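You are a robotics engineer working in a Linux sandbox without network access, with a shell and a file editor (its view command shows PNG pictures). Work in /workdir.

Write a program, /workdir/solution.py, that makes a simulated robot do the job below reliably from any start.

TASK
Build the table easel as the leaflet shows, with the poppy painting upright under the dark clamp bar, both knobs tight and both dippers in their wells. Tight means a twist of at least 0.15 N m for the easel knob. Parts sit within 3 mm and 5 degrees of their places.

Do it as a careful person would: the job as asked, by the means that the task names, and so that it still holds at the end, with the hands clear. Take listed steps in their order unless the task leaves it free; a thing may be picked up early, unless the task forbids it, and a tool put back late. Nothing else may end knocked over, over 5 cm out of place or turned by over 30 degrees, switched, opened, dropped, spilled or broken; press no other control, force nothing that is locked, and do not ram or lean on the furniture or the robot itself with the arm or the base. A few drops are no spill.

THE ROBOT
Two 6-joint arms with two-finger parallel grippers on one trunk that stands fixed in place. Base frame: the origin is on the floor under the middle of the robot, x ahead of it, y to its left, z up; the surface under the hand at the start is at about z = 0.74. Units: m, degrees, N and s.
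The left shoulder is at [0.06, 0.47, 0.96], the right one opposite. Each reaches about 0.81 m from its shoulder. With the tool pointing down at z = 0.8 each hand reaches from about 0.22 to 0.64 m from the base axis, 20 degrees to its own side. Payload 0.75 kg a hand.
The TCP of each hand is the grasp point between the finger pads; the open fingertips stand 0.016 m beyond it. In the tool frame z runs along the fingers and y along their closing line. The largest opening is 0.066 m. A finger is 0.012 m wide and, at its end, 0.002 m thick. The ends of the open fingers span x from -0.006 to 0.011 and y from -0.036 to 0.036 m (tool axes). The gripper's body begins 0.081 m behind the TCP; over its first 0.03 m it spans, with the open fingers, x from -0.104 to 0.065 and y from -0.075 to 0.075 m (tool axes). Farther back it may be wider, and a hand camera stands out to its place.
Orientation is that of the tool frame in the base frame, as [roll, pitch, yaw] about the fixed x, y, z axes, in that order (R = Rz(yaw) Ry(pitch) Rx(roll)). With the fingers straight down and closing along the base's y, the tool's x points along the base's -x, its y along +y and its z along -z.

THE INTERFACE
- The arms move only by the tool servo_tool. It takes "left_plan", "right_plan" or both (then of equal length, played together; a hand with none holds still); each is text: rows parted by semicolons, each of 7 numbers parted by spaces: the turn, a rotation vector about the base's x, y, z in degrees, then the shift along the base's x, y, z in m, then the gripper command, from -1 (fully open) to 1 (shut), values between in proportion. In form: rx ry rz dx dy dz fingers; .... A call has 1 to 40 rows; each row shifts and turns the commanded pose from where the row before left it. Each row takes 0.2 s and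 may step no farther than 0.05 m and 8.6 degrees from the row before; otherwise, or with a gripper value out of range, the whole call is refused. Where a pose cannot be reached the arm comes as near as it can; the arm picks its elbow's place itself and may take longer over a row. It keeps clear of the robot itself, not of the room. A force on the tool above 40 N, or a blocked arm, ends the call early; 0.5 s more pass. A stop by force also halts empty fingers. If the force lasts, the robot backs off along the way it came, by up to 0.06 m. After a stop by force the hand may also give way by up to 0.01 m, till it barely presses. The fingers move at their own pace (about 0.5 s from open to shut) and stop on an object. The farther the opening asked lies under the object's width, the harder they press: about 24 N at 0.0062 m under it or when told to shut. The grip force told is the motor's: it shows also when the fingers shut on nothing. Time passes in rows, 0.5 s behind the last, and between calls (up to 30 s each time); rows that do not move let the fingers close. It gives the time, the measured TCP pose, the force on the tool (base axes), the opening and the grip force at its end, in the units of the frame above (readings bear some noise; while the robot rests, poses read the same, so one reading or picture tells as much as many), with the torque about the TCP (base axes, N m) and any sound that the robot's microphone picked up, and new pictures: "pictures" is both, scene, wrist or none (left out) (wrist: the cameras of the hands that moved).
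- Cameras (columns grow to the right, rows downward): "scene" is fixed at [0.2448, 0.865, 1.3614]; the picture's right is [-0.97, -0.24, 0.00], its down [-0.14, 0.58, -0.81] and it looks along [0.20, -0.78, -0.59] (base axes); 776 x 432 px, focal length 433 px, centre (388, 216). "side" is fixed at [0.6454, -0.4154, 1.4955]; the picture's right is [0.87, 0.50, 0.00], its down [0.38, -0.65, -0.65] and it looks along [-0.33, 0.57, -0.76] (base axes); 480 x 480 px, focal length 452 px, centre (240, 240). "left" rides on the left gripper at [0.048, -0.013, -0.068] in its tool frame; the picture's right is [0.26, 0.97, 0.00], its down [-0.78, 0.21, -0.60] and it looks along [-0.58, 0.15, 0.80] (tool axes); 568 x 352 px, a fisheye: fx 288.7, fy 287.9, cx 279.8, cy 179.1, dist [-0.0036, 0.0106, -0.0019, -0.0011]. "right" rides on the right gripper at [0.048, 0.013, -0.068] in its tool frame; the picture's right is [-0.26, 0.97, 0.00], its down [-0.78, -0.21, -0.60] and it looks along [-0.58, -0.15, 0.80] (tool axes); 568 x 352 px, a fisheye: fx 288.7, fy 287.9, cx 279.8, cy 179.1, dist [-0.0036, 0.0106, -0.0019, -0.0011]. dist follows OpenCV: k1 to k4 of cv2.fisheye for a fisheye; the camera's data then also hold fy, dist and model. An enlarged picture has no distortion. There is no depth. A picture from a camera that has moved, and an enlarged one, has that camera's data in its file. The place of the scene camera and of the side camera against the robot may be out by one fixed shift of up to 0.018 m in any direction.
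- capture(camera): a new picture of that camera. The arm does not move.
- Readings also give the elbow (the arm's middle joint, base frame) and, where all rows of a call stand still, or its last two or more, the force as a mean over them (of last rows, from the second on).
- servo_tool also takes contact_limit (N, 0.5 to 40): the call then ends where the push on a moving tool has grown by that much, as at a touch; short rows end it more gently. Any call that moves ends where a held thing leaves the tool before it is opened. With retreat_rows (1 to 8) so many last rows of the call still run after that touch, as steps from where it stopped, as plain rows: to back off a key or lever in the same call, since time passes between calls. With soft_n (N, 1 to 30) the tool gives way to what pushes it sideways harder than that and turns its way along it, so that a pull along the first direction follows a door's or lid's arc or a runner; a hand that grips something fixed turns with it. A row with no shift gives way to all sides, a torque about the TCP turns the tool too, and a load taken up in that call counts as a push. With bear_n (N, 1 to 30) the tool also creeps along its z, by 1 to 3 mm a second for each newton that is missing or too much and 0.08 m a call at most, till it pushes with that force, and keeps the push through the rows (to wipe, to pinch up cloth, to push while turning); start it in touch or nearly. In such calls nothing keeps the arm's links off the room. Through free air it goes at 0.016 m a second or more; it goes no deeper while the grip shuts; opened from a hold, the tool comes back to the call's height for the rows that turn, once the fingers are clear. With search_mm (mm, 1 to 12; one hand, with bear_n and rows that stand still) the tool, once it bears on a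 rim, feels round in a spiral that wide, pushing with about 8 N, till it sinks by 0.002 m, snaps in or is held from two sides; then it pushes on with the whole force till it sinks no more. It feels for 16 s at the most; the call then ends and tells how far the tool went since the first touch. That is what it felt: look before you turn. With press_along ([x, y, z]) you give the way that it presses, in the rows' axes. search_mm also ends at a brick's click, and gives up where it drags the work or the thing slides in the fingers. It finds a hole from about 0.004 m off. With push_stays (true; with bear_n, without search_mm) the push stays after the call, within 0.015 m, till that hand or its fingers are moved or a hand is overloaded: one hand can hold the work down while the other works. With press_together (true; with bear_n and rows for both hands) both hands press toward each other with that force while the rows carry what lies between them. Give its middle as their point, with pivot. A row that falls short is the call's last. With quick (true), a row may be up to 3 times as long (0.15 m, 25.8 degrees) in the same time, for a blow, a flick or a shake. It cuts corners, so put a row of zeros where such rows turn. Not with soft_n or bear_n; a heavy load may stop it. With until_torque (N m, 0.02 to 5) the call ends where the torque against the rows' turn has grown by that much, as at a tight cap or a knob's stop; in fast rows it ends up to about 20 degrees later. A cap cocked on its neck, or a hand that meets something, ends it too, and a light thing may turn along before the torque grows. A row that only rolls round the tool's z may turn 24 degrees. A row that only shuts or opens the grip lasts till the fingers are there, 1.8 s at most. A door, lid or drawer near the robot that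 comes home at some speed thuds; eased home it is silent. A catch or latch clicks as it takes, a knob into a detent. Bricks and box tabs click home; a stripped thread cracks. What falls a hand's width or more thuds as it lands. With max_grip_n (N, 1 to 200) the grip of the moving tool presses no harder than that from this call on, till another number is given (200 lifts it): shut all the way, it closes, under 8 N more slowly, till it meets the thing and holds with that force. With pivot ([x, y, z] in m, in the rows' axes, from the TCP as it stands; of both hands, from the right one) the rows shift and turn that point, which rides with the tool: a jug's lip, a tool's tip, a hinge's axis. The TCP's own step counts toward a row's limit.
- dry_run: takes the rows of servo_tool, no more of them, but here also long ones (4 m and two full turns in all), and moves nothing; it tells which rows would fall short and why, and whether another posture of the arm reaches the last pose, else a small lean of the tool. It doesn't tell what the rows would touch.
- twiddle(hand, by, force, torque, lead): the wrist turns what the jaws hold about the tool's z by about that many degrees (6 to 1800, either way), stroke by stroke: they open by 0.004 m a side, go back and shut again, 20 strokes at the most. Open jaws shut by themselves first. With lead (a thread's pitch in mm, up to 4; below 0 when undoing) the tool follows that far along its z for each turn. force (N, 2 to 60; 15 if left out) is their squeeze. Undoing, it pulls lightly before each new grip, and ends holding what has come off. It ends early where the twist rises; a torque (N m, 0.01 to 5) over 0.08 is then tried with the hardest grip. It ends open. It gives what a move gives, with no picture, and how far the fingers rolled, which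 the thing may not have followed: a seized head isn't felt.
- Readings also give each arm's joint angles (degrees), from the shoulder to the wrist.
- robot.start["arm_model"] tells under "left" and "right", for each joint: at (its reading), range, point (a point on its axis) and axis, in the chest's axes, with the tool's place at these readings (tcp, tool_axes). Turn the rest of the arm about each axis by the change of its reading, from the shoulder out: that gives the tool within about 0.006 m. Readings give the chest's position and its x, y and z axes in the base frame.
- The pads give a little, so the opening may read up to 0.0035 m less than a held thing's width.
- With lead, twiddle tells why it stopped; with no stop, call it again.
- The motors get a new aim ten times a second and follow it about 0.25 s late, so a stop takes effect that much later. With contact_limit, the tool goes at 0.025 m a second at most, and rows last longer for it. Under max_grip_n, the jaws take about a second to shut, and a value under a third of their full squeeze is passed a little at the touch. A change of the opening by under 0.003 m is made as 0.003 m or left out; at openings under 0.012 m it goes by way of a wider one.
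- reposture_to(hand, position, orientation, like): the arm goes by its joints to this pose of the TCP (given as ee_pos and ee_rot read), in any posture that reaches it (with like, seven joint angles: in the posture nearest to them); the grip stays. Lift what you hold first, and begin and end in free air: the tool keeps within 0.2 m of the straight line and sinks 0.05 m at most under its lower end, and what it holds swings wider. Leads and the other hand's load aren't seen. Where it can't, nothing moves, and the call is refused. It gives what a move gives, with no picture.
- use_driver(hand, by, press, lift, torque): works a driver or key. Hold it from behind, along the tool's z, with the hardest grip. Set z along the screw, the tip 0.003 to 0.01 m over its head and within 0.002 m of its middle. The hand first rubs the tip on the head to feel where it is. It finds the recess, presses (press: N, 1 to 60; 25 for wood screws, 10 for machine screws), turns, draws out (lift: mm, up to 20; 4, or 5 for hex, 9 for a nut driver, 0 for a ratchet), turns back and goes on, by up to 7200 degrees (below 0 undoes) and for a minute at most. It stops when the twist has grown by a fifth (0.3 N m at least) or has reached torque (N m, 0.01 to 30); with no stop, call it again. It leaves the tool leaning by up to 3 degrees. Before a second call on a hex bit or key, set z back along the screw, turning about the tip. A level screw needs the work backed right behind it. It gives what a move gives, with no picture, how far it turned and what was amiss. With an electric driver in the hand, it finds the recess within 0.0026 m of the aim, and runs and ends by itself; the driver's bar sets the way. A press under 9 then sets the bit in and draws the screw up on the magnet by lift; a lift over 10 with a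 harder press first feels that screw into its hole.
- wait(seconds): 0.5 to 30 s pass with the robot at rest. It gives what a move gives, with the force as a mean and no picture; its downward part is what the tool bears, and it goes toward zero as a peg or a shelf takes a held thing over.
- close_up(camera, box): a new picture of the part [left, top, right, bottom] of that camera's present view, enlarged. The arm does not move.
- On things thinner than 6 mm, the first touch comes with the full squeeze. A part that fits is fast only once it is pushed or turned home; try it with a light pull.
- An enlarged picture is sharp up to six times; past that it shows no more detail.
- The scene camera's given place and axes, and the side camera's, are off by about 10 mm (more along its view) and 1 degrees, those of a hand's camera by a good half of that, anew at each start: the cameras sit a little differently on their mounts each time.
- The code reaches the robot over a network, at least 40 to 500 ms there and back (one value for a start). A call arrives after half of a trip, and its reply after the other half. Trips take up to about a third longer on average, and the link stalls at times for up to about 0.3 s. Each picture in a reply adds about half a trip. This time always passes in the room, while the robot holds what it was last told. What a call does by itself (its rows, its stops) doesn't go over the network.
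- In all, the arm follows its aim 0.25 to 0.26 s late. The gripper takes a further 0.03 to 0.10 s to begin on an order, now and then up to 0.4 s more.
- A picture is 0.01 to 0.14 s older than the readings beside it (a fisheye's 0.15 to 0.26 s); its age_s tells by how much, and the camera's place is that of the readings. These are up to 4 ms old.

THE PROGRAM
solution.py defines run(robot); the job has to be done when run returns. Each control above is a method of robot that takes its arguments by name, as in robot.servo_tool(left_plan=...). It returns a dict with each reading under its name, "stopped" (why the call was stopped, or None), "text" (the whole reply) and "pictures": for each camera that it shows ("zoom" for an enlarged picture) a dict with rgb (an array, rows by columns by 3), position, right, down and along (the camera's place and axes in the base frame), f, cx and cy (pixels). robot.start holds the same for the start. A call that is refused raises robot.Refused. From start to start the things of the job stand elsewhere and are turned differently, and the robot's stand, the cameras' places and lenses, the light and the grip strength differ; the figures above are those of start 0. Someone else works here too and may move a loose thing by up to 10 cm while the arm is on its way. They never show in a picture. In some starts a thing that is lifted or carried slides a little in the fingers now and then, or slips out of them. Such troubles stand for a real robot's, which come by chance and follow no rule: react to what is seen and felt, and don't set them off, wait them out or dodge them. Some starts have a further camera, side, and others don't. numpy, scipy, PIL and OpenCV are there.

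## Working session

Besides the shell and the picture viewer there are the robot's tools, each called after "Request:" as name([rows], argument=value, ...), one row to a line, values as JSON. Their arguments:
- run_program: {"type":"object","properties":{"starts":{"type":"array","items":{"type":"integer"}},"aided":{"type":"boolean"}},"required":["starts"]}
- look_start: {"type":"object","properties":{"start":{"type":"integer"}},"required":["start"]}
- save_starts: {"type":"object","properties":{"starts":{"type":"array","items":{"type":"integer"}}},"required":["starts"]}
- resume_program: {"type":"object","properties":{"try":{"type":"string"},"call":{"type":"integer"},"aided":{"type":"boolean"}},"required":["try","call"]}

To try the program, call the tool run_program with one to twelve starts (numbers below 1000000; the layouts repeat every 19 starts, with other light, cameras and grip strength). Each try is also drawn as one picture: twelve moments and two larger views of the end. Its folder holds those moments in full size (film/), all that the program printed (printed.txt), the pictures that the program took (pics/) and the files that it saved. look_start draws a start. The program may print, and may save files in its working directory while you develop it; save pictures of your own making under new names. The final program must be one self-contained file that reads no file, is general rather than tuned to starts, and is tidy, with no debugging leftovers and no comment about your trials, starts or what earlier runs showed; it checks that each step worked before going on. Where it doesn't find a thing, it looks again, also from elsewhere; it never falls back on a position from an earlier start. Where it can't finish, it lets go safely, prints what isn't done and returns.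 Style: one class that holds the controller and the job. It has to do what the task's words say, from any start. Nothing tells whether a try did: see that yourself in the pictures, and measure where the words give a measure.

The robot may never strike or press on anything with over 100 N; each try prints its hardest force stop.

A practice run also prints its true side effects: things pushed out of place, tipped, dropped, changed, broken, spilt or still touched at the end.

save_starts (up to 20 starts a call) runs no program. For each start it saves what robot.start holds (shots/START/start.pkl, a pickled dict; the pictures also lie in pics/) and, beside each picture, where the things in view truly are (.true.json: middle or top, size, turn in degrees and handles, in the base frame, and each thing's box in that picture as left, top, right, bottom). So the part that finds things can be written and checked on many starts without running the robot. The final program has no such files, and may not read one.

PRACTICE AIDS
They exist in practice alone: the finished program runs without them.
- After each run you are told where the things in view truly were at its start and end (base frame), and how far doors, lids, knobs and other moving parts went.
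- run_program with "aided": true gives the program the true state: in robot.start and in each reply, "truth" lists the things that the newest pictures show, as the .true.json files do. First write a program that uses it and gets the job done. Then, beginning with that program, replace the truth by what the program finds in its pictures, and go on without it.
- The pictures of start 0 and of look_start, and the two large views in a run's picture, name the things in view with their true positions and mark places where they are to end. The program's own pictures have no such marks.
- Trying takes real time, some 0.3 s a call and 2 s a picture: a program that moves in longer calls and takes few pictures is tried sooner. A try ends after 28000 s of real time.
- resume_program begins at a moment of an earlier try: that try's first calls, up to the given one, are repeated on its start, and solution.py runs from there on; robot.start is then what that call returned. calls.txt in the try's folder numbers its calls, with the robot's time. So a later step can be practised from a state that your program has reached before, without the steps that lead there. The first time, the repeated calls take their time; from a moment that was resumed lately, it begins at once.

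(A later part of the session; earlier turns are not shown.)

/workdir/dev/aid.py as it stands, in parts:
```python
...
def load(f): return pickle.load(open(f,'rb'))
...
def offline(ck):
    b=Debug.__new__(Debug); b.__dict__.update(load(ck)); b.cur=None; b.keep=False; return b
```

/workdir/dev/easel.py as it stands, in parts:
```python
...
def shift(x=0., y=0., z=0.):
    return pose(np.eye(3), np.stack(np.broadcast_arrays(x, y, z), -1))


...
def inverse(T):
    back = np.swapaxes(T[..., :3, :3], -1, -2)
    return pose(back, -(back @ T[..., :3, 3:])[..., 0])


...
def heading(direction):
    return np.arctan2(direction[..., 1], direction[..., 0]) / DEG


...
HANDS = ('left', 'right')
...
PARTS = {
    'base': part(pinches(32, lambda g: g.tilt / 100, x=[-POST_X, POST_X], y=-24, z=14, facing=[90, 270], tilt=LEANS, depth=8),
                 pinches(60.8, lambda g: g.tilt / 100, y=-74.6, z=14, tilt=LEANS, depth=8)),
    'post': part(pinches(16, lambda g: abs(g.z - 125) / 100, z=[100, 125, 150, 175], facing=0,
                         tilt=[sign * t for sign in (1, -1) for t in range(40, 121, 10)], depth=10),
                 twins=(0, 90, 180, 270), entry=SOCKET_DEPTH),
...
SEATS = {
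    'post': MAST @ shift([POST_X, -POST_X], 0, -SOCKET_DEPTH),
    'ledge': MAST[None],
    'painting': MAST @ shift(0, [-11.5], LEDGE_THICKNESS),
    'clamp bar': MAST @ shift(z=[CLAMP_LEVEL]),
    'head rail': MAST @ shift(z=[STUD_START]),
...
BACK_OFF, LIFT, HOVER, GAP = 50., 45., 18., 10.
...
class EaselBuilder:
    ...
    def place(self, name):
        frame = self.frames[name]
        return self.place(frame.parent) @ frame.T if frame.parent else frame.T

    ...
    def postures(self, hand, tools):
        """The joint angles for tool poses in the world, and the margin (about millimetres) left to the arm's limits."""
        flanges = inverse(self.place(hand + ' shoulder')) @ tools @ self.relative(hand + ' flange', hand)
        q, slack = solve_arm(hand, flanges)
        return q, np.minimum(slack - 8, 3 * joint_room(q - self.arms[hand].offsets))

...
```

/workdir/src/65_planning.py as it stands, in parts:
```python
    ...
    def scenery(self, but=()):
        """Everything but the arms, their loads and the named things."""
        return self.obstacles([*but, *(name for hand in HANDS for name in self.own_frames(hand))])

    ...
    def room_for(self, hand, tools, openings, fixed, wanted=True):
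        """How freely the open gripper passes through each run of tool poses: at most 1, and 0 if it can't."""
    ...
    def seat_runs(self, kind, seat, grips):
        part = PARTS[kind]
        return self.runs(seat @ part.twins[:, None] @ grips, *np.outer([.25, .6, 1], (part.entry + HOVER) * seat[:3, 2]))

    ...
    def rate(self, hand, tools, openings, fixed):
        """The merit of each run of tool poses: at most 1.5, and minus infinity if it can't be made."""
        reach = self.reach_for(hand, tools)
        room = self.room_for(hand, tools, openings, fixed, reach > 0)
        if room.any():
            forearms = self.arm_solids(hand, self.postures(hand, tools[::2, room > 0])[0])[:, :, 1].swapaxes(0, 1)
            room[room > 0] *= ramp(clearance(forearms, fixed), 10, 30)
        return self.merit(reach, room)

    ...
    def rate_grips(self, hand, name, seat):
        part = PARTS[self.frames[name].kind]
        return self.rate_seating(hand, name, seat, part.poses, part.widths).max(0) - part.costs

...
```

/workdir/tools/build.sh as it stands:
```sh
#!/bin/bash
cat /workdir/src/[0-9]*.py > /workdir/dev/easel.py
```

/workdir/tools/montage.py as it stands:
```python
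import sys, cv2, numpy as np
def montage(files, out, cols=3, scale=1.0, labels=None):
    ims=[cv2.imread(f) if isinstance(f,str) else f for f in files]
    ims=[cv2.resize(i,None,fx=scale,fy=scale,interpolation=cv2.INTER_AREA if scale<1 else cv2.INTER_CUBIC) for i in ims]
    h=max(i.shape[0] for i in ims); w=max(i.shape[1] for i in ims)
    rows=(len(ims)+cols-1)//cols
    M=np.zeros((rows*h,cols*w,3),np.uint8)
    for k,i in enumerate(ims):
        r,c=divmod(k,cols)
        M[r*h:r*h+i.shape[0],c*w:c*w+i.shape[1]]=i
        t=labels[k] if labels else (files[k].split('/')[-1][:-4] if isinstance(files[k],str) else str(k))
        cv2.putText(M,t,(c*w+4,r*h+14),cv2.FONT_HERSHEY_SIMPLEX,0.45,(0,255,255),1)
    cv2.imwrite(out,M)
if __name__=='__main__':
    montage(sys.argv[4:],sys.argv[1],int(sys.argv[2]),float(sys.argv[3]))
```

View /workdir/view/a.png

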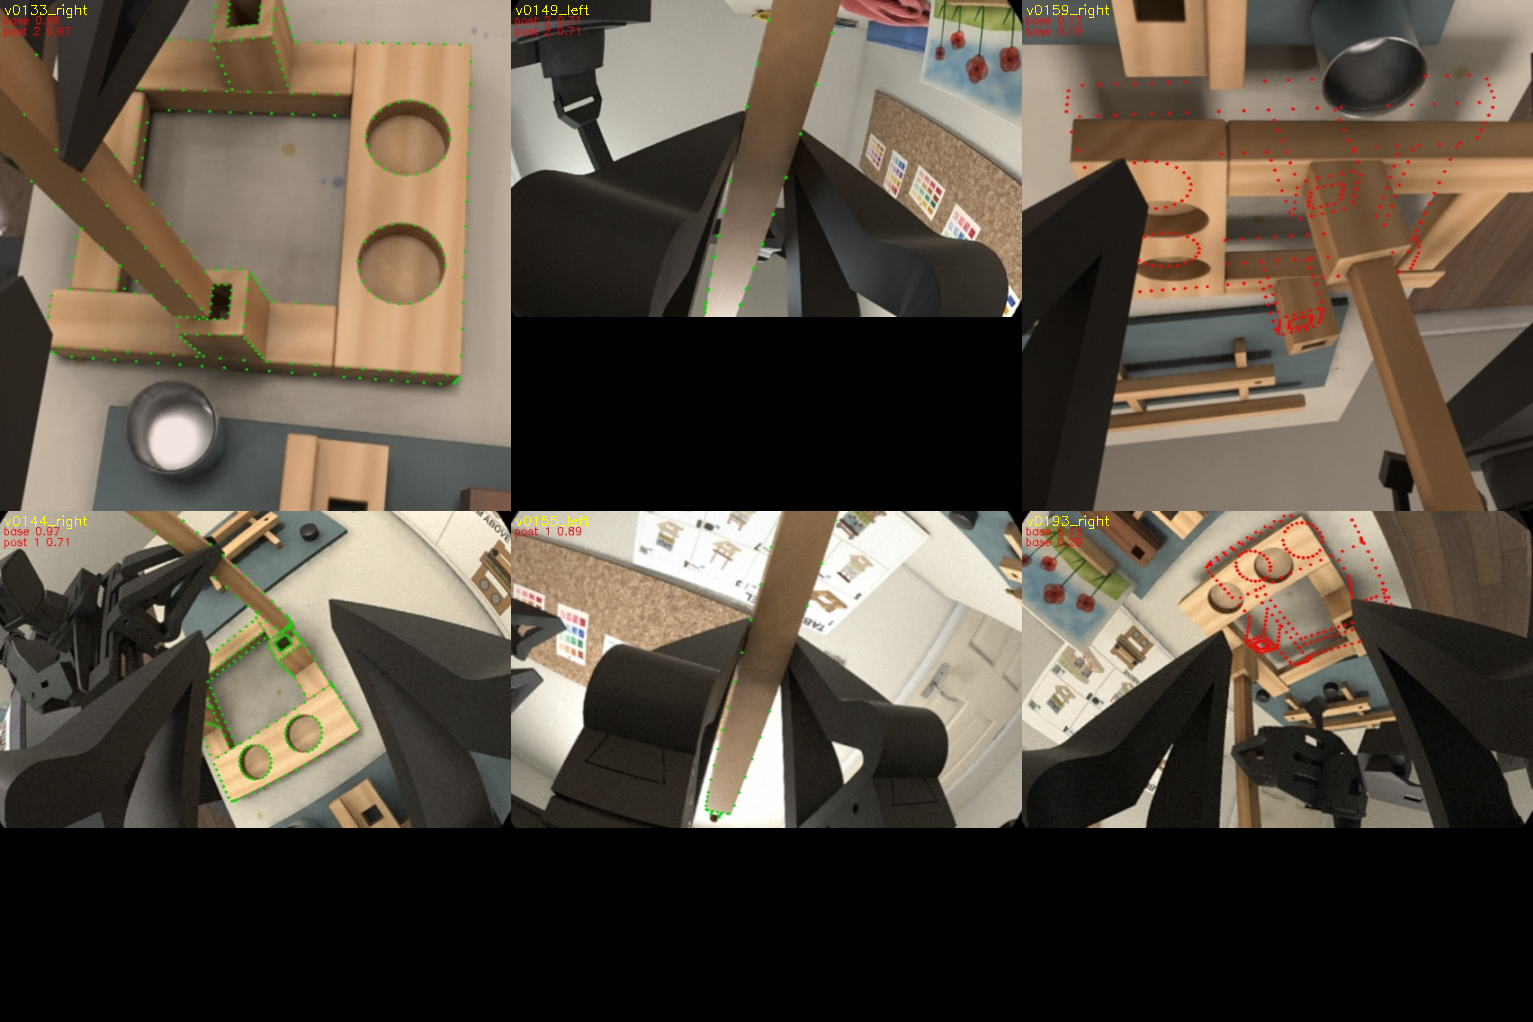

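```bash
cd /workdir/runs; cat > ../tools/brief.sh <<'E'
#!/bin/bash
# brief.sh RUN start... : condensed log
r=$1; shift
for k in "$@"; do echo "--- $k"; grep -E 'STEP|pick|lowered|seated|setback|!!|handover|set down|lost|strokes|Error|not done|done' /workdir/runs/${r}_start$k/printed.txt | sed -E "s/'//g; s/ +/ /g; s/name: |hand: |twin: [0-9]+, |grip: [0-9]+, //g; s/\(the readings.*//" | cut -c1-150 | uniq | head -n ${N:-60}; done
E
chmod +x ../tools/brief.sh; N=40 ../tools/brief.sh 025 2 17 8
```

```text
--- 2
[77] STEP 0 base
[77] pick {merit: -11.4, base, left, skew: 0} [-75. -27. 22.] [ 0. -0. -1.]
[89] set down [452.48 143.58 739.91] 0.0
[99] STEP 1 post
[99] pick {post 2, left, skew: 0, ease: 1.41, merit: 2.9} [ 5.39 0. 129. ] [-0.98 -0. -0.17]
[142] lowered [-0.09 0.22 0.09 -1.32 -1.5 -0.11] [-8.2, 3.2, 8.5]
[149] seated True [ 0. -0.01 -0.01 0.02 0.05 0.71]
[149] STEP 2 post
[149] pick {post 1, left, skew: 0, ease: 1.16, merit: 2.66} [ 4.61 0. 129.87] [-0.94 -0. -0.34]
[191] lowered [-0.13 1.87 -0.23 -6.95 -2.31 3.36] [-9.8, 9.0, 19.0]
[198] seated True [-0.04 0.01 -0.02 0.01 0.02 -0.59]
[198] STEP 3 ledge
[198] pick {ledge, right, skew: 0, ease: 1.42, merit: 1.03} [ 1.4 -6.9 16.43] [-0.5 -0. -0.87]
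[215] handover right
[266] lowered [ 0.64 -0.03 -0.15 -1.54 -3.53 241.44] [0.2, -1.3, -5.4]
setback: the ledge caught on its way down
[304] lowered [ 0.56 -0.24 0.02 -2.78 1.27 240.53] [0.7, -1.3, -5.6]
setback: the ledge caught on its way down
[334] lowered [ 0.28 -0.26 -0.02 -0.86 0.11 242.17] [0.5, -1.7, -6.1]
setback: the ledge caught on its way down
[334] handover left
setback: the ledge has moved
[342] handover left
setback: the ledge has moved
[350] handover left
[368] handover right
[426] lowered [ 0.04 -1.53 0.28 3.61 0.25 3.11] [-11.8, 16.9, 20.9]
[433] seated True [ 0.39 0.01 -0.01 0.08 -0.26 0.8 ]
[433] STEP 4 painting
[433] pick {painting, right, skew: -26, ease: 0.82, merit: 0.82} [105.29 -0. 141.9 ] [-0.87 0. -0.5 ]
[448] handover right
setback: the painting is not where it was seen
[457] handover right
setback: the painting is not where it was seen
[466] handover right
setback: the painting is not where it was seen
[478] handover right
setback: the painting is not where it was seen
[487] handover right
setback: the painting has moved
--- 17
[80] STEP 0 base
[80] pick {merit: -8.77, base, right, skew: 0} [-75. -19.66 21.36] [-0. -0.17 -0.98]
[93] set down [445.03 -24.56 739.91] 75.0
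[103] STEP 1 post
[103] pick {post 1, left, skew: 0, ease: 1.41, merit: 2.91} [ 4.61 0. 129.87] [-0.94 -0. -0.34]
[141] lowered [ 0.33 0.82 0.29 -2.83 -0.97 0.15] [-1.1, 1.8, 5.9]
[148] seated True [-0.05 0.01 0.01 0. 0.04 0.28]
[148] STEP 2 post
[148] pick {post 2, left, skew: 0, ease: 1.36, merit: 2.86} [ 5.39 0. 129. ] [-0.98 -0. -0.17]
[185] lowered [-0.15 0.25 0.16 -0.76 -1.08 52.16] [8.1, -3.4, -4.6]
setback: the post 2 caught on its way down
[213] lowered [ 0.32 0.52 0.02 -2.88 -1.09 1.29] [-5.7, 2.6, 9.8]
[220] seated True [-0.02 -0.1 0. -0.07 0.04 -0.46]
[220] STEP 3 ledge
[220] pick {ledge, right, skew: 0, ease: 1.4, merit: 1.01} [-6.6 -6.9 13.43] [ 0.5 -0. -0.87]
[233] handover right
[288] lowered [ 0.24 0.86 0.17 -1.19 -0.77 1.46] [-10.4, 7.9, 9.0]
[295] seated True [ 0.1 -0.07 -0.21 -0.06 0.07 0.12]
[295] STEP 4 painting
[295] pick {painting, right, skew: 26, ease: 0.45, merit: 1.75} [ -4. 0. 145.39] [ 0.17 -0. -0.98]
 !! call 312 servo_tool stopped in row 19 (right hand): the arm was blocked; the commanded pose is now the measured one []
 !! call 313 servo_tool None [heard: thud, thud]
 !! call 325 servo_tool stopped in row 21 (left hand): the arm was blocked; the commanded pose is now the measured one []
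 !! call 327 servo_tool stopped in row 18 (left hand): the arm was blocked; the commanded pose is now the measured one []
 !! call 328 servo_tool stopped in row 4 (left hand): the held thing left the tool; the commanded pose is now the measured one []
setback: the painting and its place could not be seen together
 !! call 378 servo_tool stopped in row 11 (right hand): the held thing left the tool; the commanded pose is now the measured one [heard: thud]
setback: the painting slipped out of the fingers
[388] lost painting 1
[388] pick {painting, right, skew: 26, ease: 0.48, merit: 1.78} [ -4. 0. 145.39] [ 0.17 -0. -0.98]
setback: the painting is not where it was seen
[398] lost painting 1
[398] pick {painting, right, skew: 26, ease: 0.44, merit: 1.75} [ -4. 0. 145.39] [ 0.17 -0. -0.98]
setback: the painting is not where it was seen
[408] lost painting 1
[408] pick {painting, right, skew: 26, ease: 0.45, merit: 1.75} [ -4. 0. 145.39] [ 0.17 -0. -0.98]
setback: the painting is not where it was seen
--- 8
[78] STEP 0 base
[78] pick {merit: -5.88, base, left, skew: 0} [ -1.57 -74.6 22.4 ] [-0.17 -0. -0.98]
[96] set down [368.22 21.25 740.59] 90.0
[110] STEP 1 post
[110] pick {post 1, left, skew: 0, ease: 1.4, merit: 2.9} [ 3.7 0. 130.6] [-0.87 -0. -0.5 ]
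[158] lowered [ 0.09 1.22 0.35 -5.78 -1.36 1.66] [-3.6, 4.7, 9.5]
[165] seated True [-0.04 0.03 -0.01 0.02 -0.01 -0.43]
[165] STEP 2 post
[165] pick {post 2, left, skew: 0, ease: 1.4, merit: 2.9} [ 3.7 0. 130.6] [-0.87 -0. -0.5 ]
[206] lowered [ 0.36 0.4 0.36 -2.11 -0.16 0.06] [-1.9, 2.6, 10.0]
[213] seated True [-0.04 0. 0.02 0.05 -0.05 -0.14]
[213] STEP 3 ledge
[213] pick {ledge, right, skew: 0, ease: 1.41, merit: 1.02} [-1.57 -6.9 16.4 ] [-0.17 -0. -0.98]
[230] handover right
[282] lowered [ 0.28 1.05 0.23 -1.4 -1.19 1.19] [-10.9, 12.9, 18.0]
[289] seated True [ 0.29 -0.01 0.05 -0.36 0.18 -0.13]
[289] STEP 4 painting
[289] pick {painting, right, skew: 10, ease: 1.12, merit: 2.61} [ -4. 0. 145.39] [ 0.17 -0. -0.98]
[333] lowered [-0.46 -1.18 -0.01 3.41 -2.22 0.5 ] [1.9, 2.3, 7.6]
[349] seated True [-0.48 -0.25 -0.24 -2.71 0.06 0.11]
[349] STEP 5 clamp bar
[349] pick {clamp bar, right, skew: 0, ease: 1.4, merit: 2.9} [-5.56 -3.9 17.49] [ 0.34 -0. -0.94]
[397] lowered [-0.26 -0.69 0.02 1. -1.51 -0.12] [0.2, 0.8, 9.2]
[404] seated True [-1. 0.27 0.2 0.14 -0.23 -0.03]
[404] STEP 6 head rail
[404] pick {head rail, left, skew: 0, ease: 1.35, merit: 2.85} [-7.6 0. 15.16] [ 0.5 -0. -0.87]
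[441] lowered [ 0.25 -0.97 0.21 1.82 1.22 -0.37] [0.1, -2.6, 10.3]
[448] seated True [ 0.34 0.01 0.04 -0.15 -0.42 0.61]
[448] STEP 7 knob
[448] pick {knob 1, left, skew: 0, ease: 1.18, merit: 1.6} [-0.35 0. 20.4 ] [-0.5 -0. -0.87]
[487] lowered [-0.12 0.75 -0.1 -1.02 -0.04 5.86] [1.6, -6.8, 12.5]
[492] STEP 8 tightening of the knob
[492] strokes right 210 lean 0 -0.25 30
setback: the knob 1 is not where it was seen
[502] strokes right 210 lean 0 -0.28 30
 !! call 517 servo_tool None [heard: thud]
 !! call 518 servo_tool None [heard: thud, thud]
setback: the result was not confirmed
[525] strokes right 210 lean 0 -0.27 240
setback: the knob 1 is not where it was seen
```

```bash
cd /workdir/runs; grep -v '^$' 025_start2/printed.txt | sed 's/   */ /g' | awk '/STEP 3/,/\[350\]/' | cut -c1-140; cd /workdir; ls runs/025_start2/v02[4-6]*; python tools/montage.py view/a.png 3 0.9 runs/025_start2/v024[0-9]* runs/025_start2/v025* runs/025_start2/v026[0-5]*
```

```text
[198] STEP 3 ledge
[198] pick {'name': 'ledge', 'hand': 'right', 'skew': '0', 'twin': '0', 'grip': '113', 'ease': 1.42, 'merit': 1.03} [ 1.4 -6.9 16.43] [-0.5 
[212] closed [0.11 0.24 0.03 0.25 0.25 0.56] 45.1
[215] load True [-0.14 -0.03 -0.19 1.67 -0.05 -0.73]
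[215] handover right
[218] load True [-0.14 -0.03 -0.19 1.67 -0.05 -0.73]
[227] closed [-0.13 -0.17 -0.24 -1.21 0.46 -1.02] 45.1
[232] load True [ 1.14 -0.37 0.34 -0.96 0.22 -2.64]
[235] load True [ 0.92 2.6 0.14 -1.84 0.25 -2.5 ]
[237] load True [ 0.91 2.91 0.11 -1.76 0.22 -2.56]
[240] inspect True [0.52 0.25 0.64 1.04 1.57 0.52]
[243] inspect True [0.38 0.22 0.39 0.84 1. 0.47]
[247] load True [ 0.31 3.81 0.52 -1.73 0.16 -2.55]
[251] load True [ 0.47 3.72 0.39 -1.81 0.2 -2.45]
[256] load True [ 0.58 3.73 0.22 -1.72 0.21 -2.46]
[264] load True [ 0.46 3.06 0.28 -1.85 0.22 -1.85]
[266] lowered [ 0.64 -0.03 -0.15 -1.54 -3.53 241.44] [0.2, -1.3, -5.4]
setback: the ledge caught on its way down
[269] load True [ 0.56 3.81 0.12 -1.98 0.2 -2.54]
[271] load True [ 0.63 3.54 0. -1.99 0.19 -2.65]
[274] inspect True [0.56 0.26 0.88 1.08 1.85 0.53]
[277] inspect True [0.42 0.21 0.51 0.88 1.16 0.46]
[281] load True [ 0.41 6.24 0.27 -1.84 0.19 -1.9 ]
[286] load True [ 0.97 6.12 0.25 -1.79 0.14 -2.08]
[291] load True [ 0.97 6.11 0.31 -1.79 0.11 -2.17]
[299] load True [-0.51 7.82 -2.16 -1.75 0.69 -0.44]
[304] lowered [ 0.56 -0.24 0.02 -2.78 1.27 240.53] [0.7, -1.3, -5.6]
setback: the ledge caught on its way down
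[307] load True [-0.77 7.09 -1.02 -3.15 0.29 -2.09]
[309] load True [-0.73 6.69 -0.65 -3.27 0.2 -2.07]
[312] inspect True [0.43 0.27 0.43 0.93 1.11 0.55]
[315] inspect True [0.34 0.22 0.38 0.85 1.03 0.49]
[318] load True [-0.55 8.77 -0.02 -3.02 0.03 -1.87]
[323] load True [ 0.22 13.59 0.75 -1.26 -0.27 -0.8 ]
[328] load True [-0.26 13.9 0.49 -2.15 -0.1 -0.17]
[334] lowered [ 0.28 -0.26 -0.02 -0.86 0.11 242.17] [0.5, -1.7, -6.1]
setback: the ledge caught on its way down
[334] handover left
[338] load True [-0.65 15.37 -0.17 -2.74 0.14 -0.71]
setback: the ledge has moved
[342] handover left
[346] load True [-1.01 12.82 0.19 -3.19 0.18 -1.1 ]
setback: the ledge has moved
[350] handover left
runs/025_start2/v0240_right.jpg
runs/025_start2/v0243_right.jpg
runs/025_start2/v0247_left.jpg
runs/025_start2/v0251_left.jpg
runs/025_start2/v0256_left.jpg
runs/025_start2/v0264_left.jpg
runs/025_start2/v0269_left.jpg
```

View /workdir/view/a.png

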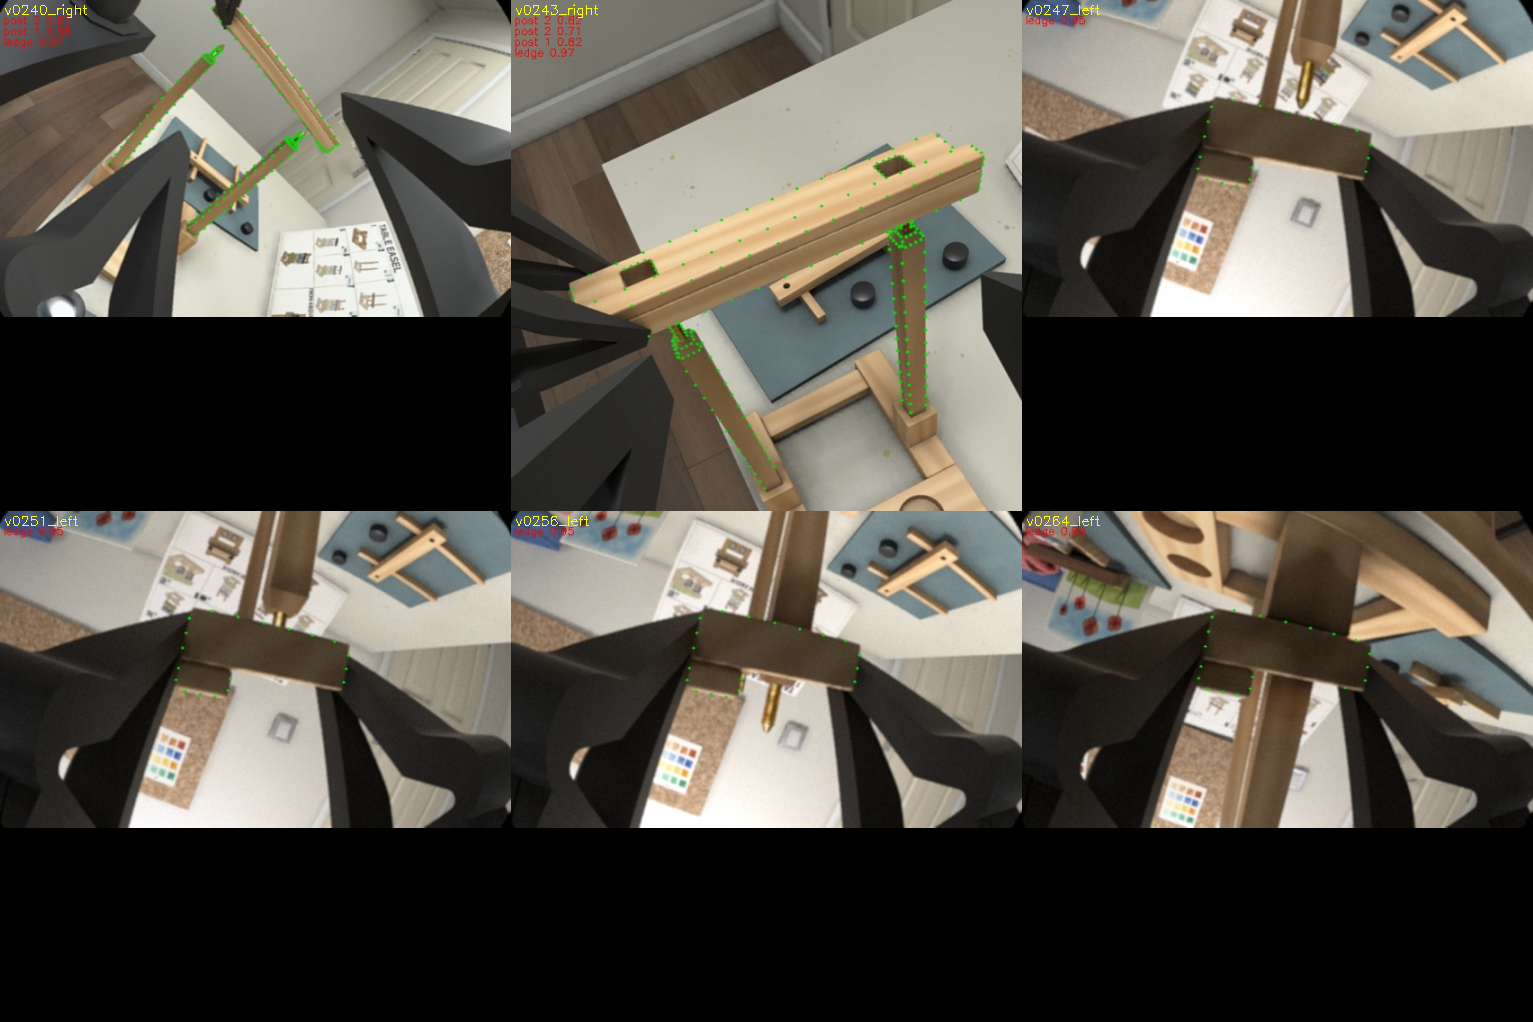

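```bash
cd /workdir/runs; grep -v '^$' 025_start8/printed.txt | sed 's/   */ /g' | awk '/STEP 7/,/\[525\]/' | cut -c1-200; cd /workdir; python tools/montage.py view/a.png 4 0.66 runs/025_start8/v047[0-9]* runs/025_start8/v048* runs/025_start8/v049* runs/025_start8/v050* runs/025_start8/v051*; sed -n 485,520p runs/025_start8/calls.txt | tr '\n' ';'
```

```text
[448] STEP 7 knob
[448] pick {'name': 'knob 1', 'hand': 'left', 'skew': '0', 'twin': '2', 'grip': '9', 'ease': 1.18, 'merit': 1.6} [-0.35 0. 20.4 ] [-0.5 -0. -0.87]
[459] closed [ 0.32 -0.05 0.12 0.6 -0.47 -1.49] 26.3
[462] load True [ 0.7 -0.17 -0.26 0.57 0.38 -1.1 ]
[465] load True [ 0.68 -1.72 -0.24 0.57 0.38 -0.62]
[467] load True [ 0.7 -1.74 -0.24 0.55 0.4 -0.6 ]
[470] inspect True [0.61 0.55 1.93 0.91 0.6 0.51]
[473] inspect False [0.61 0.55 1.93 0.87 0.59 0.5 ]
[476] inspect True [0.56 0.49 1.93 0.48 0.54 0.48]
[479] load True [ 0.35 -1.93 -0.05 0.78 0.31 -0.9 ]
[485] load True [ 0.46 -1.54 -0.11 0.79 0.35 -1.04]
[487] lowered [-0.12 0.75 -0.1 -1.02 -0.04 5.86] [1.6, -6.8, 12.5]
== s7 call 492 t=906 cpu=71
[492] STEP 8 tightening of the knob
[492] strokes right 210 lean 0 -0.25 30
setback: the knob 1 is not where it was seen
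[502] strokes right 210 lean 0 -0.28 30
[516] stroke 240 [-0.07] 0.06 [37.5, 26.3]
 !! call 517 servo_tool None ['heard: thud']
 !! call 518 servo_tool None ['heard: thud, thud']
[521] stroke 240 [] 0.06 [37.5, 0.0]
setback: the result was not confirmed
[525] strokes right 210 lean 0 -0.27 240
485 890.0 s capture;486 891.3 s servo_tool;487 892.6 s servo_tool;488 894.5 s servo_tool;489 896.2 s servo_tool;490 898.0 s servo_tool;491 900.7 s servo_tool;492 906.1 s servo_tool;493 907.5 s servo_tool;494 914.1 s servo_tool;495 915.2 s wait;496 915.4 s capture;497 917.8 s servo_tool;498 918.6 s servo_tool;499 919.7 s servo_tool;500 920.9 s wait;501 921.1 s capture;502 922.7 s servo_tool;503 923.9 s servo_tool;504 925.3 s servo_tool;505 926.4 s wait;506 926.6 s capture;507 929.0 s servo_tool;508 930.0 s servo_tool;509 931.1 s wait;510 931.3 s capture;511 933.1 s servo_tool;512 937.0 s servo_tool;513 938.1 s wait;514 938.3 s capture;515 939.6 s servo_tool;516 946.7 s servo_tool;517 948.0 s servo_tool;518 955.0 s servo_tool;519 956.1 s wait;520 956.3 s capture;
```

View /workdir/view/a.png

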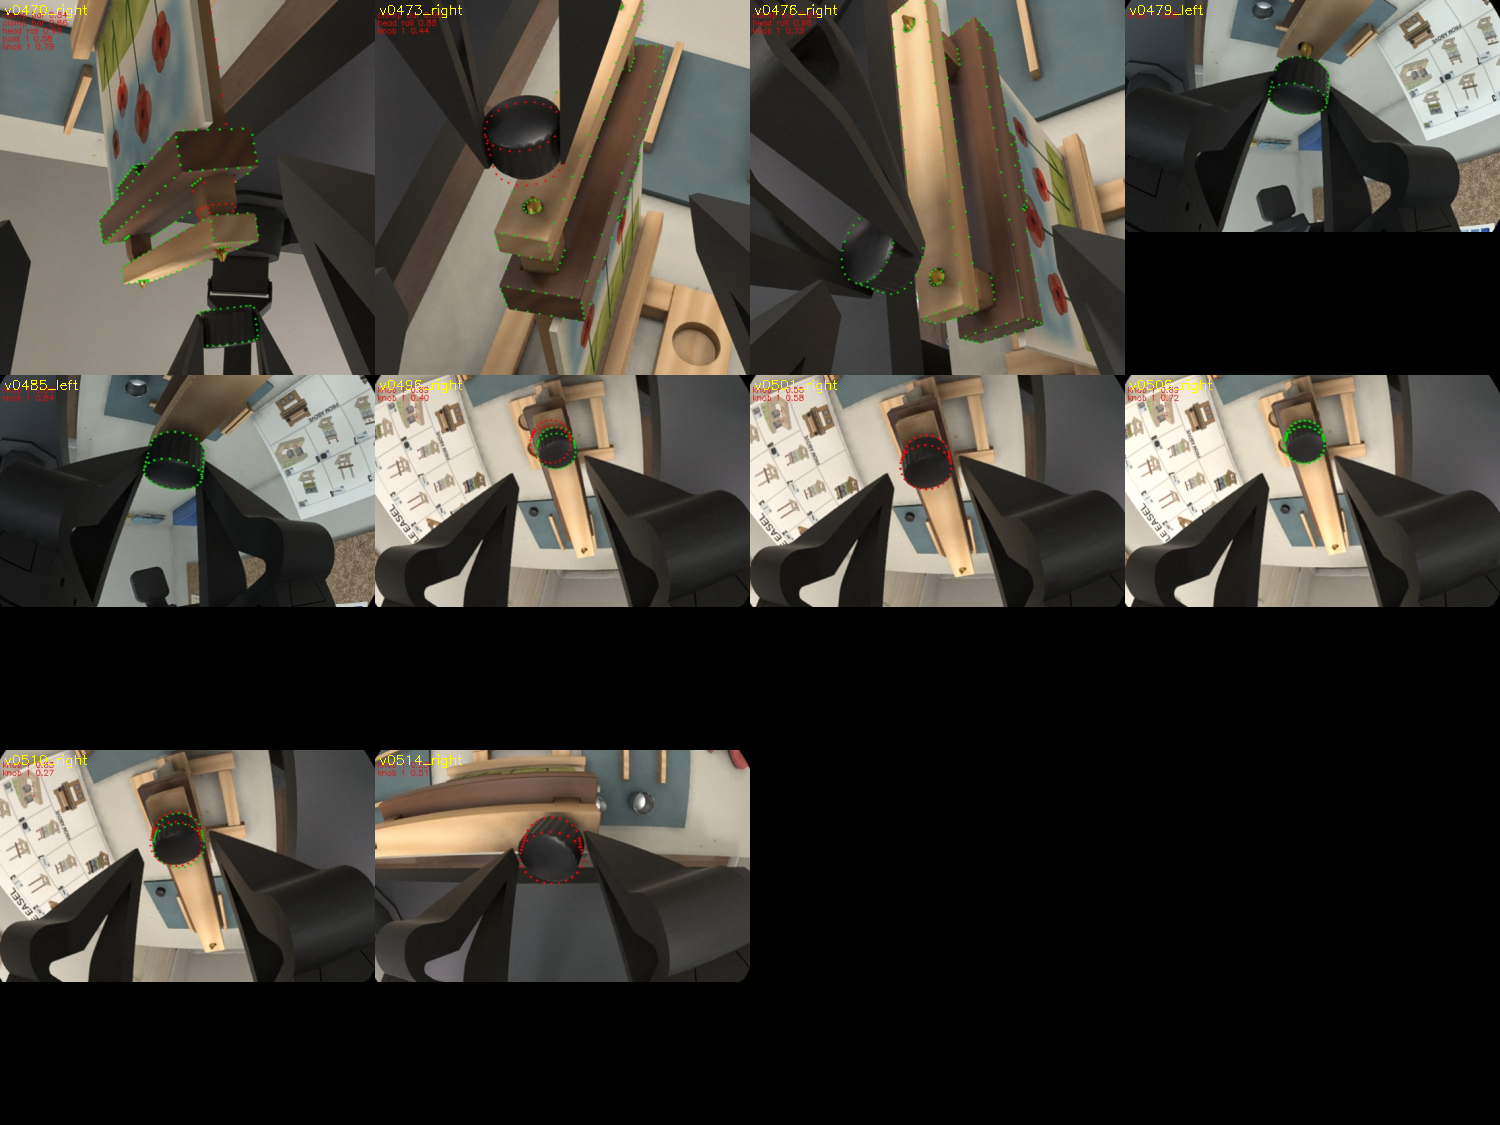

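```bash
cd /workdir; sed -i 's/\[0\])\[:, :, 1\].swapaxes(0, 1)/[0])[:, :, -1].swapaxes(0, 1)/' src/65_planning.py; tools/build.sh; cd dev; cat > why2.py <<'E'
from aid import *
for r in (5,):
  for ck in ('s0','s2'):
    b=offline(f'../runs/025_start{r}/ck_{ck}.pk'); B=b.place('base'); print(r,ck,B[:3,3],heading(B[:3,0]))
    if ck=='s2':
      for dx in (0,-10,-20,-40):
        b.frames['base'].T=inverse(b.place('table'))@shift(dx)@B
        seat=b.place('base')@SEATS['ledge'][0]; p=PARTS['ledge']
        for h in HANDS:
            t=b.seat_runs('ledge',seat,p.poses); q,m=b.postures(h,t); room=b.room_for(h,t,p.widths+GAP,b.scenery(['ledge'])); m=np.where(room>0,m.min(0),-999)
            print(dx,h,b.rate_grips(h,'ledge',seat).max(),m.max(),p.poses[m.argmax()][:3,2:].T.ravel())
E
python why2.py; N=14 ../tools/brief.sh 025 5; sed -n 1,12p ../runs/025_start16/printed.txt | cut -c1-150; grep -n "set down\|base" ../runs/025_start16/*.txt | tail -n 5 | cut -c1-250
```

```text
5 s0 [407.38  30.27 739.94] -0.029589781460098715
5 s2 [407.37  29.6  739.91] 0.014785175789118952
0 left -inf -131.45675725062176 [-0.64  0.   -0.77 99.44 -6.9  12.2 ]
0 right -inf -257.63198558049737 [-0.64  0.   -0.77 99.44 -6.9  12.2 ]
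-10 left -inf -123.1389156164737 [-0.64  0.   -0.77 99.44 -6.9  12.2 ]
-10 right -inf -250.88033839142759 [-0.64  0.   -0.77 99.44 -6.9  12.2 ]
-20 left -inf -114.86430379193746 [-0.64  0.   -0.77 99.44 -6.9  12.2 ]
-20 right -inf -244.19330956114527 [-0.64  0.   -0.77 99.44 -6.9  12.2 ]
-40 left -inf -98.45092548766536 [-0.64  0.   -0.77 99.44 -6.9  12.2 ]
-40 right -inf -231.01934702179403 [-0.64  0.   -0.77 99.44 -6.9  12.2 ]
--- 5
[76] STEP 0 base
[76] pick {merit: -28.01, base, left, skew: 0} [-75. -28.34 21.36] [ 0. 0.17 -0.98]
[88] set down [407.08 32.35 739.94] 0.0
[102] STEP 1 post
[102] pick {post 2, left, skew: 0, ease: 1.37, merit: 2.87} [ 6. 0. 128.] [-1. -0. -0.]
[141] lowered [-0.18 0.67 0.18 -2.42 0.42 0.18] [-5.2, 9.5, 8.4]
[148] seated True [ 0.05 -0.04 -0. -0.02 -0.06 0.46]
[148] STEP 2 post
[148] pick {post 1, left, skew: 0, ease: 1.36, merit: 2.81} [ 4.61 0. 129.87] [-0.94 -0. -0.34]
[193] lowered [-0.27 0.75 -0.14 -2.7 -0.75 0.23] [-6.3, 6.3, 8.1]
[200] seated True [ 0.05 -0.05 0.03 -0.01 -0.1 0.65]
[200] STEP 3 ledge
setback: no grip can bring the ledge to its place
[24] ['base', 'post 1', 'dipper 1', 'post 2', 'dipper 2', 'ledge', 'painting', 'clamp bar', 'head rail', 'knob 1', 'knob 2', 'right board', 'left boar
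== surveyed call 80 t=194 cpu=4
[80] STEP 0 base
[80] pick {'merit': -15.05, 'name': 'base', 'hand': 'right', 'twin': '0', 'grip': '30', 'skew': '0'} [ 75.   -29.56  20.49] [ 0.    0.34 -0.94]
[95]   closed [-0.04 -0.01  0.19  0.4   0.02 -0.32] 31.8
[98]   load True [ 0.18  0.66  0.17  0.11 -0.08 -0.15]
[98] set down [457.5  -46.43 739.64] 0.0
[103]   load True [-0.02  0.68  0.02  0.15 -0.06 -0.06]
== s0 call 115 t=297 cpu=84
[115] STEP 1 post
[115] pick {'name': 'post 1', 'hand': 'left', 'skew': '0', 'twin': '3', 'grip': '22', 'ease': 1.16, 'merit': 2.4} [  5.39   0.   129.  ] [-0.98 -0.   
[129]   closed [-0.14  0.53  0.08  1.33  0.3   3.63] 15.0
../runs/025_start16/printed.txt:1:[24] ['base', 'post 1', 'dipper 1', 'post 2', 'dipper 2', 'ledge', 'painting', 'clamp bar', 'head rail', 'knob 1', 'knob 2', 'right board', 'left board']
../runs/025_start16/printed.txt:3:[80] STEP 0 base
../runs/025_start16/printed.txt:4:[80] pick {'merit': -15.05, 'name': 'base', 'hand': 'right', 'twin': '0', 'grip': '30', 'skew': '0'} [ 75.   -29.56  20.49] [ 0.    0.34 -0.94]
../runs/025_start16/printed.txt:7:[98] set down [457.5  -46.43 739.64] 0.0
```

```bash
cd /workdir; python tools/montage.py view/a.png 4 0.66 runs/025_start16/v009* runs/025_start16/v010* runs/025_start16/v011[0-5]* runs/025_start15/v009* runs/025_start15/v010[0-5]*; sed -n 98,116p runs/025_start16/calls.txt | tr '\n' ';'
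```

```text
98 255.0 s capture;99 264.9 s servo_tool;100 273.8 s servo_tool;101 275.7 s servo_tool;102 277.1 s wait;103 277.5 s capture;104 280.5 s servo_tool;105 282.0 s servo_tool;106 283.8 s servo_tool;107 285.3 s servo_tool;108 286.8 s servo_tool;109 287.9 s servo_tool;110 289.2 s servo_tool;111 291.6 s servo_tool;112 293.1 s servo_tool;113 296.0 s servo_tool;114 297.4 s wait;115 297.8 s capture;116 303.8 s servo_tool;
```

View /workdir/view/a.png

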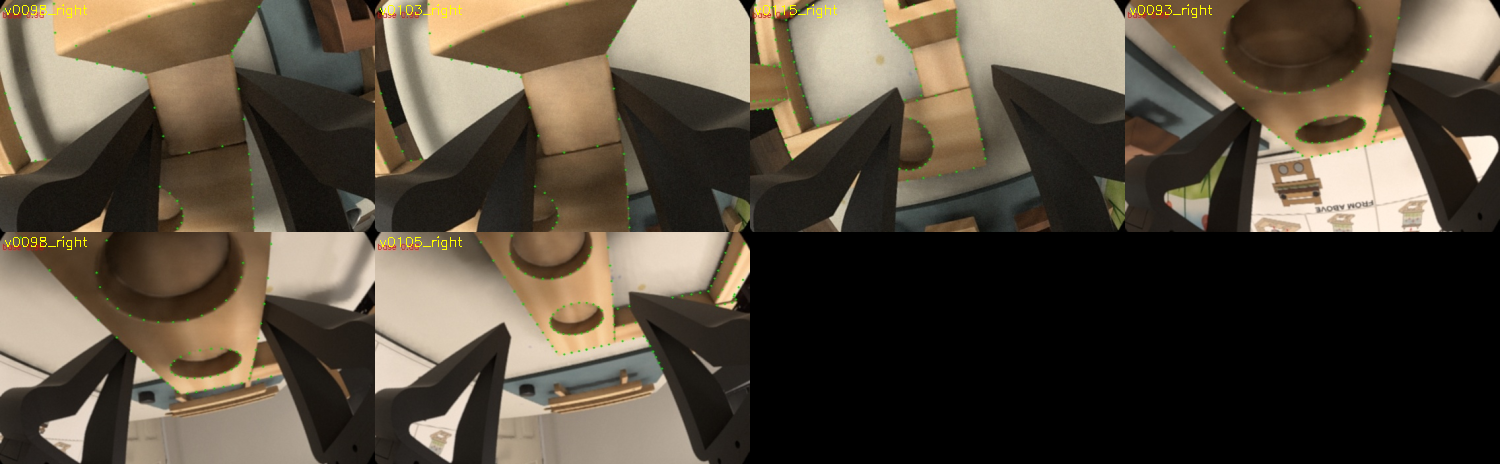

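```bash
cd /workdir/runs; for k in 0 2 7 8 9 17; do echo "--- $k"; grep -v '^$' 025_start$k/printed.txt | sed -E "s/'//g; s/ +/ /g" | awk '/pick .name: (painting|clamp)/{c=5} c&&c--' | cut -c1-170 | head -n 16; done
```

```text
--- 0
[285] pick {name: painting, hand: right, skew: 0, twin: 0, grip: 185, ease: 1.4, merit: 2.24} [102.29 0. 87.1 ] [-0.87 -0. -0.5 ]
[297] closed [ 0.12 0.16 0.24 -0.02 -0.23 0.01] 3.2
[300] load True [ 1.2 -0.31 -0.8 -1.61 0.12 0.86]
[303] load True [ 1.31 -1.01 -0.71 -1.66 0.09 0.43]
[305] load True [ 1.3 -0.89 -0.7 -1.9 0.06 0.45]
[331] pick {name: clamp bar, hand: left, skew: -10, twin: 0, grip: 102, ease: 0.61, merit: 1.5} [-67.2 -3.9 24.44] [ 0.77 0. -0.64]
setback: the left arm found no clear way
[332] pick {name: clamp bar, hand: left, skew: -10, twin: 0, grip: 103, ease: 0.57, merit: 1.46} [-68.43 -3.9 23.6 ] [ 0.87 0. -0.5 ]
setback: the left arm found no clear way
[333] pick {name: clamp bar, hand: left, skew: -10, twin: 0, grip: 103, ease: 0.59, merit: 1.47} [-68.43 -3.9 23.6 ] [ 0.87 0. -0.5 ]
setback: the left arm found no clear way
[334] pick {name: clamp bar, hand: left, skew: 0, twin: 0, grip: 51, ease: 0.69, merit: 1.47} [-89.43 -3.9 23.6 ] [ 0.87 0. -0.5 ]
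setback: the left arm found no clear way
[335] pick {name: clamp bar, hand: left, skew: -10, twin: 0, grip: 103, ease: 0.55, merit: 1.43} [-68.43 -3.9 23.6 ] [ 0.87 0. -0.5 ]
setback: the left arm found no clear way
[336] pick {name: clamp bar, hand: left, skew: 20, twin: 0, grip: 3, ease: 0.4, merit: 1.48} [-90.6 -3.9 16.43] [ 0.5 -0. -0.87]
--- 2
[433] pick {name: painting, hand: right, skew: -26, twin: 0, grip: 230, ease: 0.82, merit: 0.82} [105.29 -0. 141.9 ] [-0.87 0. -0.5 ]
[445] closed [25.95 -0.21 -0.26 -1.1 3.61 1.26] 8.4
[448] load False [13. -0.21 0.02 -1.1 2.25 1.51]
[448] handover right
[452] load False [13. -0.21 0.02 -1.1 2.25 1.51]
--- 7
[290] pick {name: painting, hand: right, skew: -10, twin: 0, grip: 97, ease: 1.1, merit: 2.57} [ 3. -0. 146.] [ 0. 0. -1.]
setback: the painting is not where it was seen
[300] lost painting 1
[300] pick {name: painting, hand: right, skew: -10, twin: 0, grip: 97, ease: 1.1, merit: 2.57} [ 3. -0. 146.] [ 0. 0. -1.]
setback: the painting is not where it was seen
[310] lost painting 1
[310] pick {name: painting, hand: right, skew: -10, twin: 0, grip: 97, ease: 1.07, merit: 2.53} [ 3. -0. 146.] [ 0. 0. -1.]
setback: the painting is not where it was seen
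[320] lost painting 1
[320] pick {name: painting, hand: right, skew: -10, twin: 0, grip: 97, ease: 1.12, merit: 2.59} [ 3. -0. 146.] [ 0. 0. -1.]
setback: the painting is not where it was seen
[330] lost painting 1
[330] pick {name: painting, hand: right, skew: -10, twin: 0, grip: 97, ease: 1.05, merit: 2.51} [ 3. -0. 146.] [ 0. 0. -1.]
setback: the painting is not where it was seen
[340] lost painting 1
[340] pick {name: painting, hand: right, skew: -10, twin: 0, grip: 97, ease: 1.08, merit: 2.55} [ 3. -0. 146.] [ 0. 0. -1.]
--- 8
[289] pick {name: painting, hand: right, skew: 10, twin: 0, grip: 83, ease: 1.12, merit: 2.61} [ -4. 0. 145.39] [ 0.17 -0. -0.98]
[302] closed [-9.97 0.09 0.08 -0.26 -1.89 0.85] 4.5
[305] load True [ 2.15 -3.73 1.22 -1.45 0.82 5.75]
[309] load True [ 2.52 -2.02 1.08 -3.05 0.98 10.14]
[311] load True [ 2.5 3.18 1.62 -3.28 0.89 12.28]
[349] pick {name: clamp bar, hand: right, skew: 0, twin: 0, grip: 212, ease: 1.4, merit: 2.9} [-5.56 -3.9 17.49] [ 0.34 -0. -0.94]
[363] closed [-0.03 0.13 -0.07 0.35 0.36 -0.95] 39.2
[366] load True [-0.43 0.19 -0.2 -0.21 -0.23 -1.84]
[370] load True [-0.46 0.24 -0.21 -0.21 -0.26 -1.75]
[372] load True [-0.44 0.19 -0.22 -0.09 -0.27 -1.73]
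--- 9
[283] pick {name: painting, hand: right, skew: 0, twin: 0, grip: 230, ease: 1.37, merit: 1.37} [105.29 -0. 141.9 ] [-0.87 0. -0.5 ]
[295] closed [ 0.1 0.01 -0.08 0.7 -0.39 -1.45] 3.0
[298] load True [ 0.69 -9.88 0.92 -8.41 0.74 5.39]
[298] handover right
 !! call 299 servo_tool stopped in row 9 (right hand): the held thing left the tool; the commanded pose is now the measured one []
[304] pick {name: painting, hand: right, skew: 0, twin: 0, grip: 143, ease: 1.36, merit: 1.46} [ 36.7 -0. 140.4] [-0.87 0. -0.5 ]
[319] closed [ 0.01 -0.11 -0.02 1.05 0.78 -0.6 ] 3.0
[322] load True [-0.25 -0.33 -0.27 1.73 -0.08 -1.01]
[322] handover right
[326] load True [-0.1 -0.05 0.08 1.99 0.05 -1.24]
[392] pick {name: clamp bar, hand: right, skew: 20, twin: 0, grip: 191, ease: 0.28, merit: 0.06} [-19.6 -3.9 25.43] [-0.5 -0. -0.87]
[405] closed [-19.97 0.03 -0.04 -0.3 -3.81 -0.83] 40.0
[408] load True [-0.67 -1.86 -2.13 -5.09 -1.23 0.54]
[408] handover right
[411] load True [-1.05 -2.23 -1.93 -4.4 -1.42 0.14]
--- 17
[295] pick {name: painting, hand: right, skew: 26, twin: 0, grip: 83, ease: 0.45, merit: 1.75} [ -4. 0. 145.39] [ 0.17 -0. -0.98]
[308] closed [-25.71 -0.26 0.24 -0.15 -6.95 -2.48] 10.8
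[311] load False [-13. -0.26 -0.03 -0.15 -2.25 -2.22]
 !! call 312 servo_tool stopped in row 19 (right hand): the arm was blocked; the commanded pose is now the measured one []
 !! call 313 servo_tool None [heard: thud, thud]
[388] pick {name: painting, hand: right, skew: 26, twin: 0, grip: 83, ease: 0.48, merit: 1.78} [ -4. 0. 145.39] [ 0.17 -0. -0.98]
setback: the painting is not where it was seen
[398] lost painting 1
[398] pick {name: painting, hand: right, skew: 26, twin: 0, grip: 83, ease: 0.44, merit: 1.75} [ -4. 0. 145.39] [ 0.17 -0. -0.98]
setback: the painting is not where it was seen
[408] lost painting 1
[408] pick {name: painting, hand: right, skew: 26, twin: 0, grip: 83, ease: 0.45, merit: 1.75} [ -4. 0. 145.39] [ 0.17 -0. -0.98]
setback: the painting is not where it was seen
== s4 call 413 t=838 cpu=93
```

```bash
cd /workdir/dev; cat > sv.py <<'E'
from aid import *
import shutil
k=sys.argv[1]; D=load(f'/workdir/runs/{k}/views.pk'); os.makedirs('/tmp/sv',exist_ok=True)
for f in glob.glob('/tmp/sv/*'): os.remove(f)
for i,(c,p,r) in enumerate(D['views']):
    print(i,c,p['rgb'].shape,round(p['f']),end='; '); cv2.imwrite(f'/tmp/sv/{i:02d}_{c}.png',p['rgb'][...,::-1])
E
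python sv.py 025_start3; cd ..; python tools/montage.py view/a.png 3 0.75 /tmp/sv/0[6-9]* /tmp/sv/1[0-3]*;  python tools/montage.py view/b.png 3 0.9 /tmp/sv/1[4-9]* /tmp/sv/2*
```

```text
0 left (352, 568, 3) 289; 1 left (352, 568, 3) 289; 2 left (352, 568, 3) 289; 3 right (352, 568, 3) 289; 4 right (352, 568, 3) 289; 5 right (352, 568, 3) 289; 6 scene (432, 776, 3) 411; 7 scene (432, 776, 3) 1064; 8 scene (432, 776, 3) 1506; 9 scene (432, 776, 3) 1297; 10 side (480, 480, 3) 424; 11 side (480, 480, 3) 1298; 12 side (480, 480, 3) 1487; 13 side (480, 480, 3) 796; 14 left (352, 568, 3) 289; 15 left (352, 568, 3) 289; 16 left (352, 568, 3) 289; 17 left (352, 568, 3) 289; 18 left (352, 568, 3) 289; 19 right (352, 568, 3) 289; 20 right (352, 568, 3) 289; 21 right (352, 568, 3) 289; 22 right (352, 568, 3) 289; 23 right (352, 568, 3) 289; 
```

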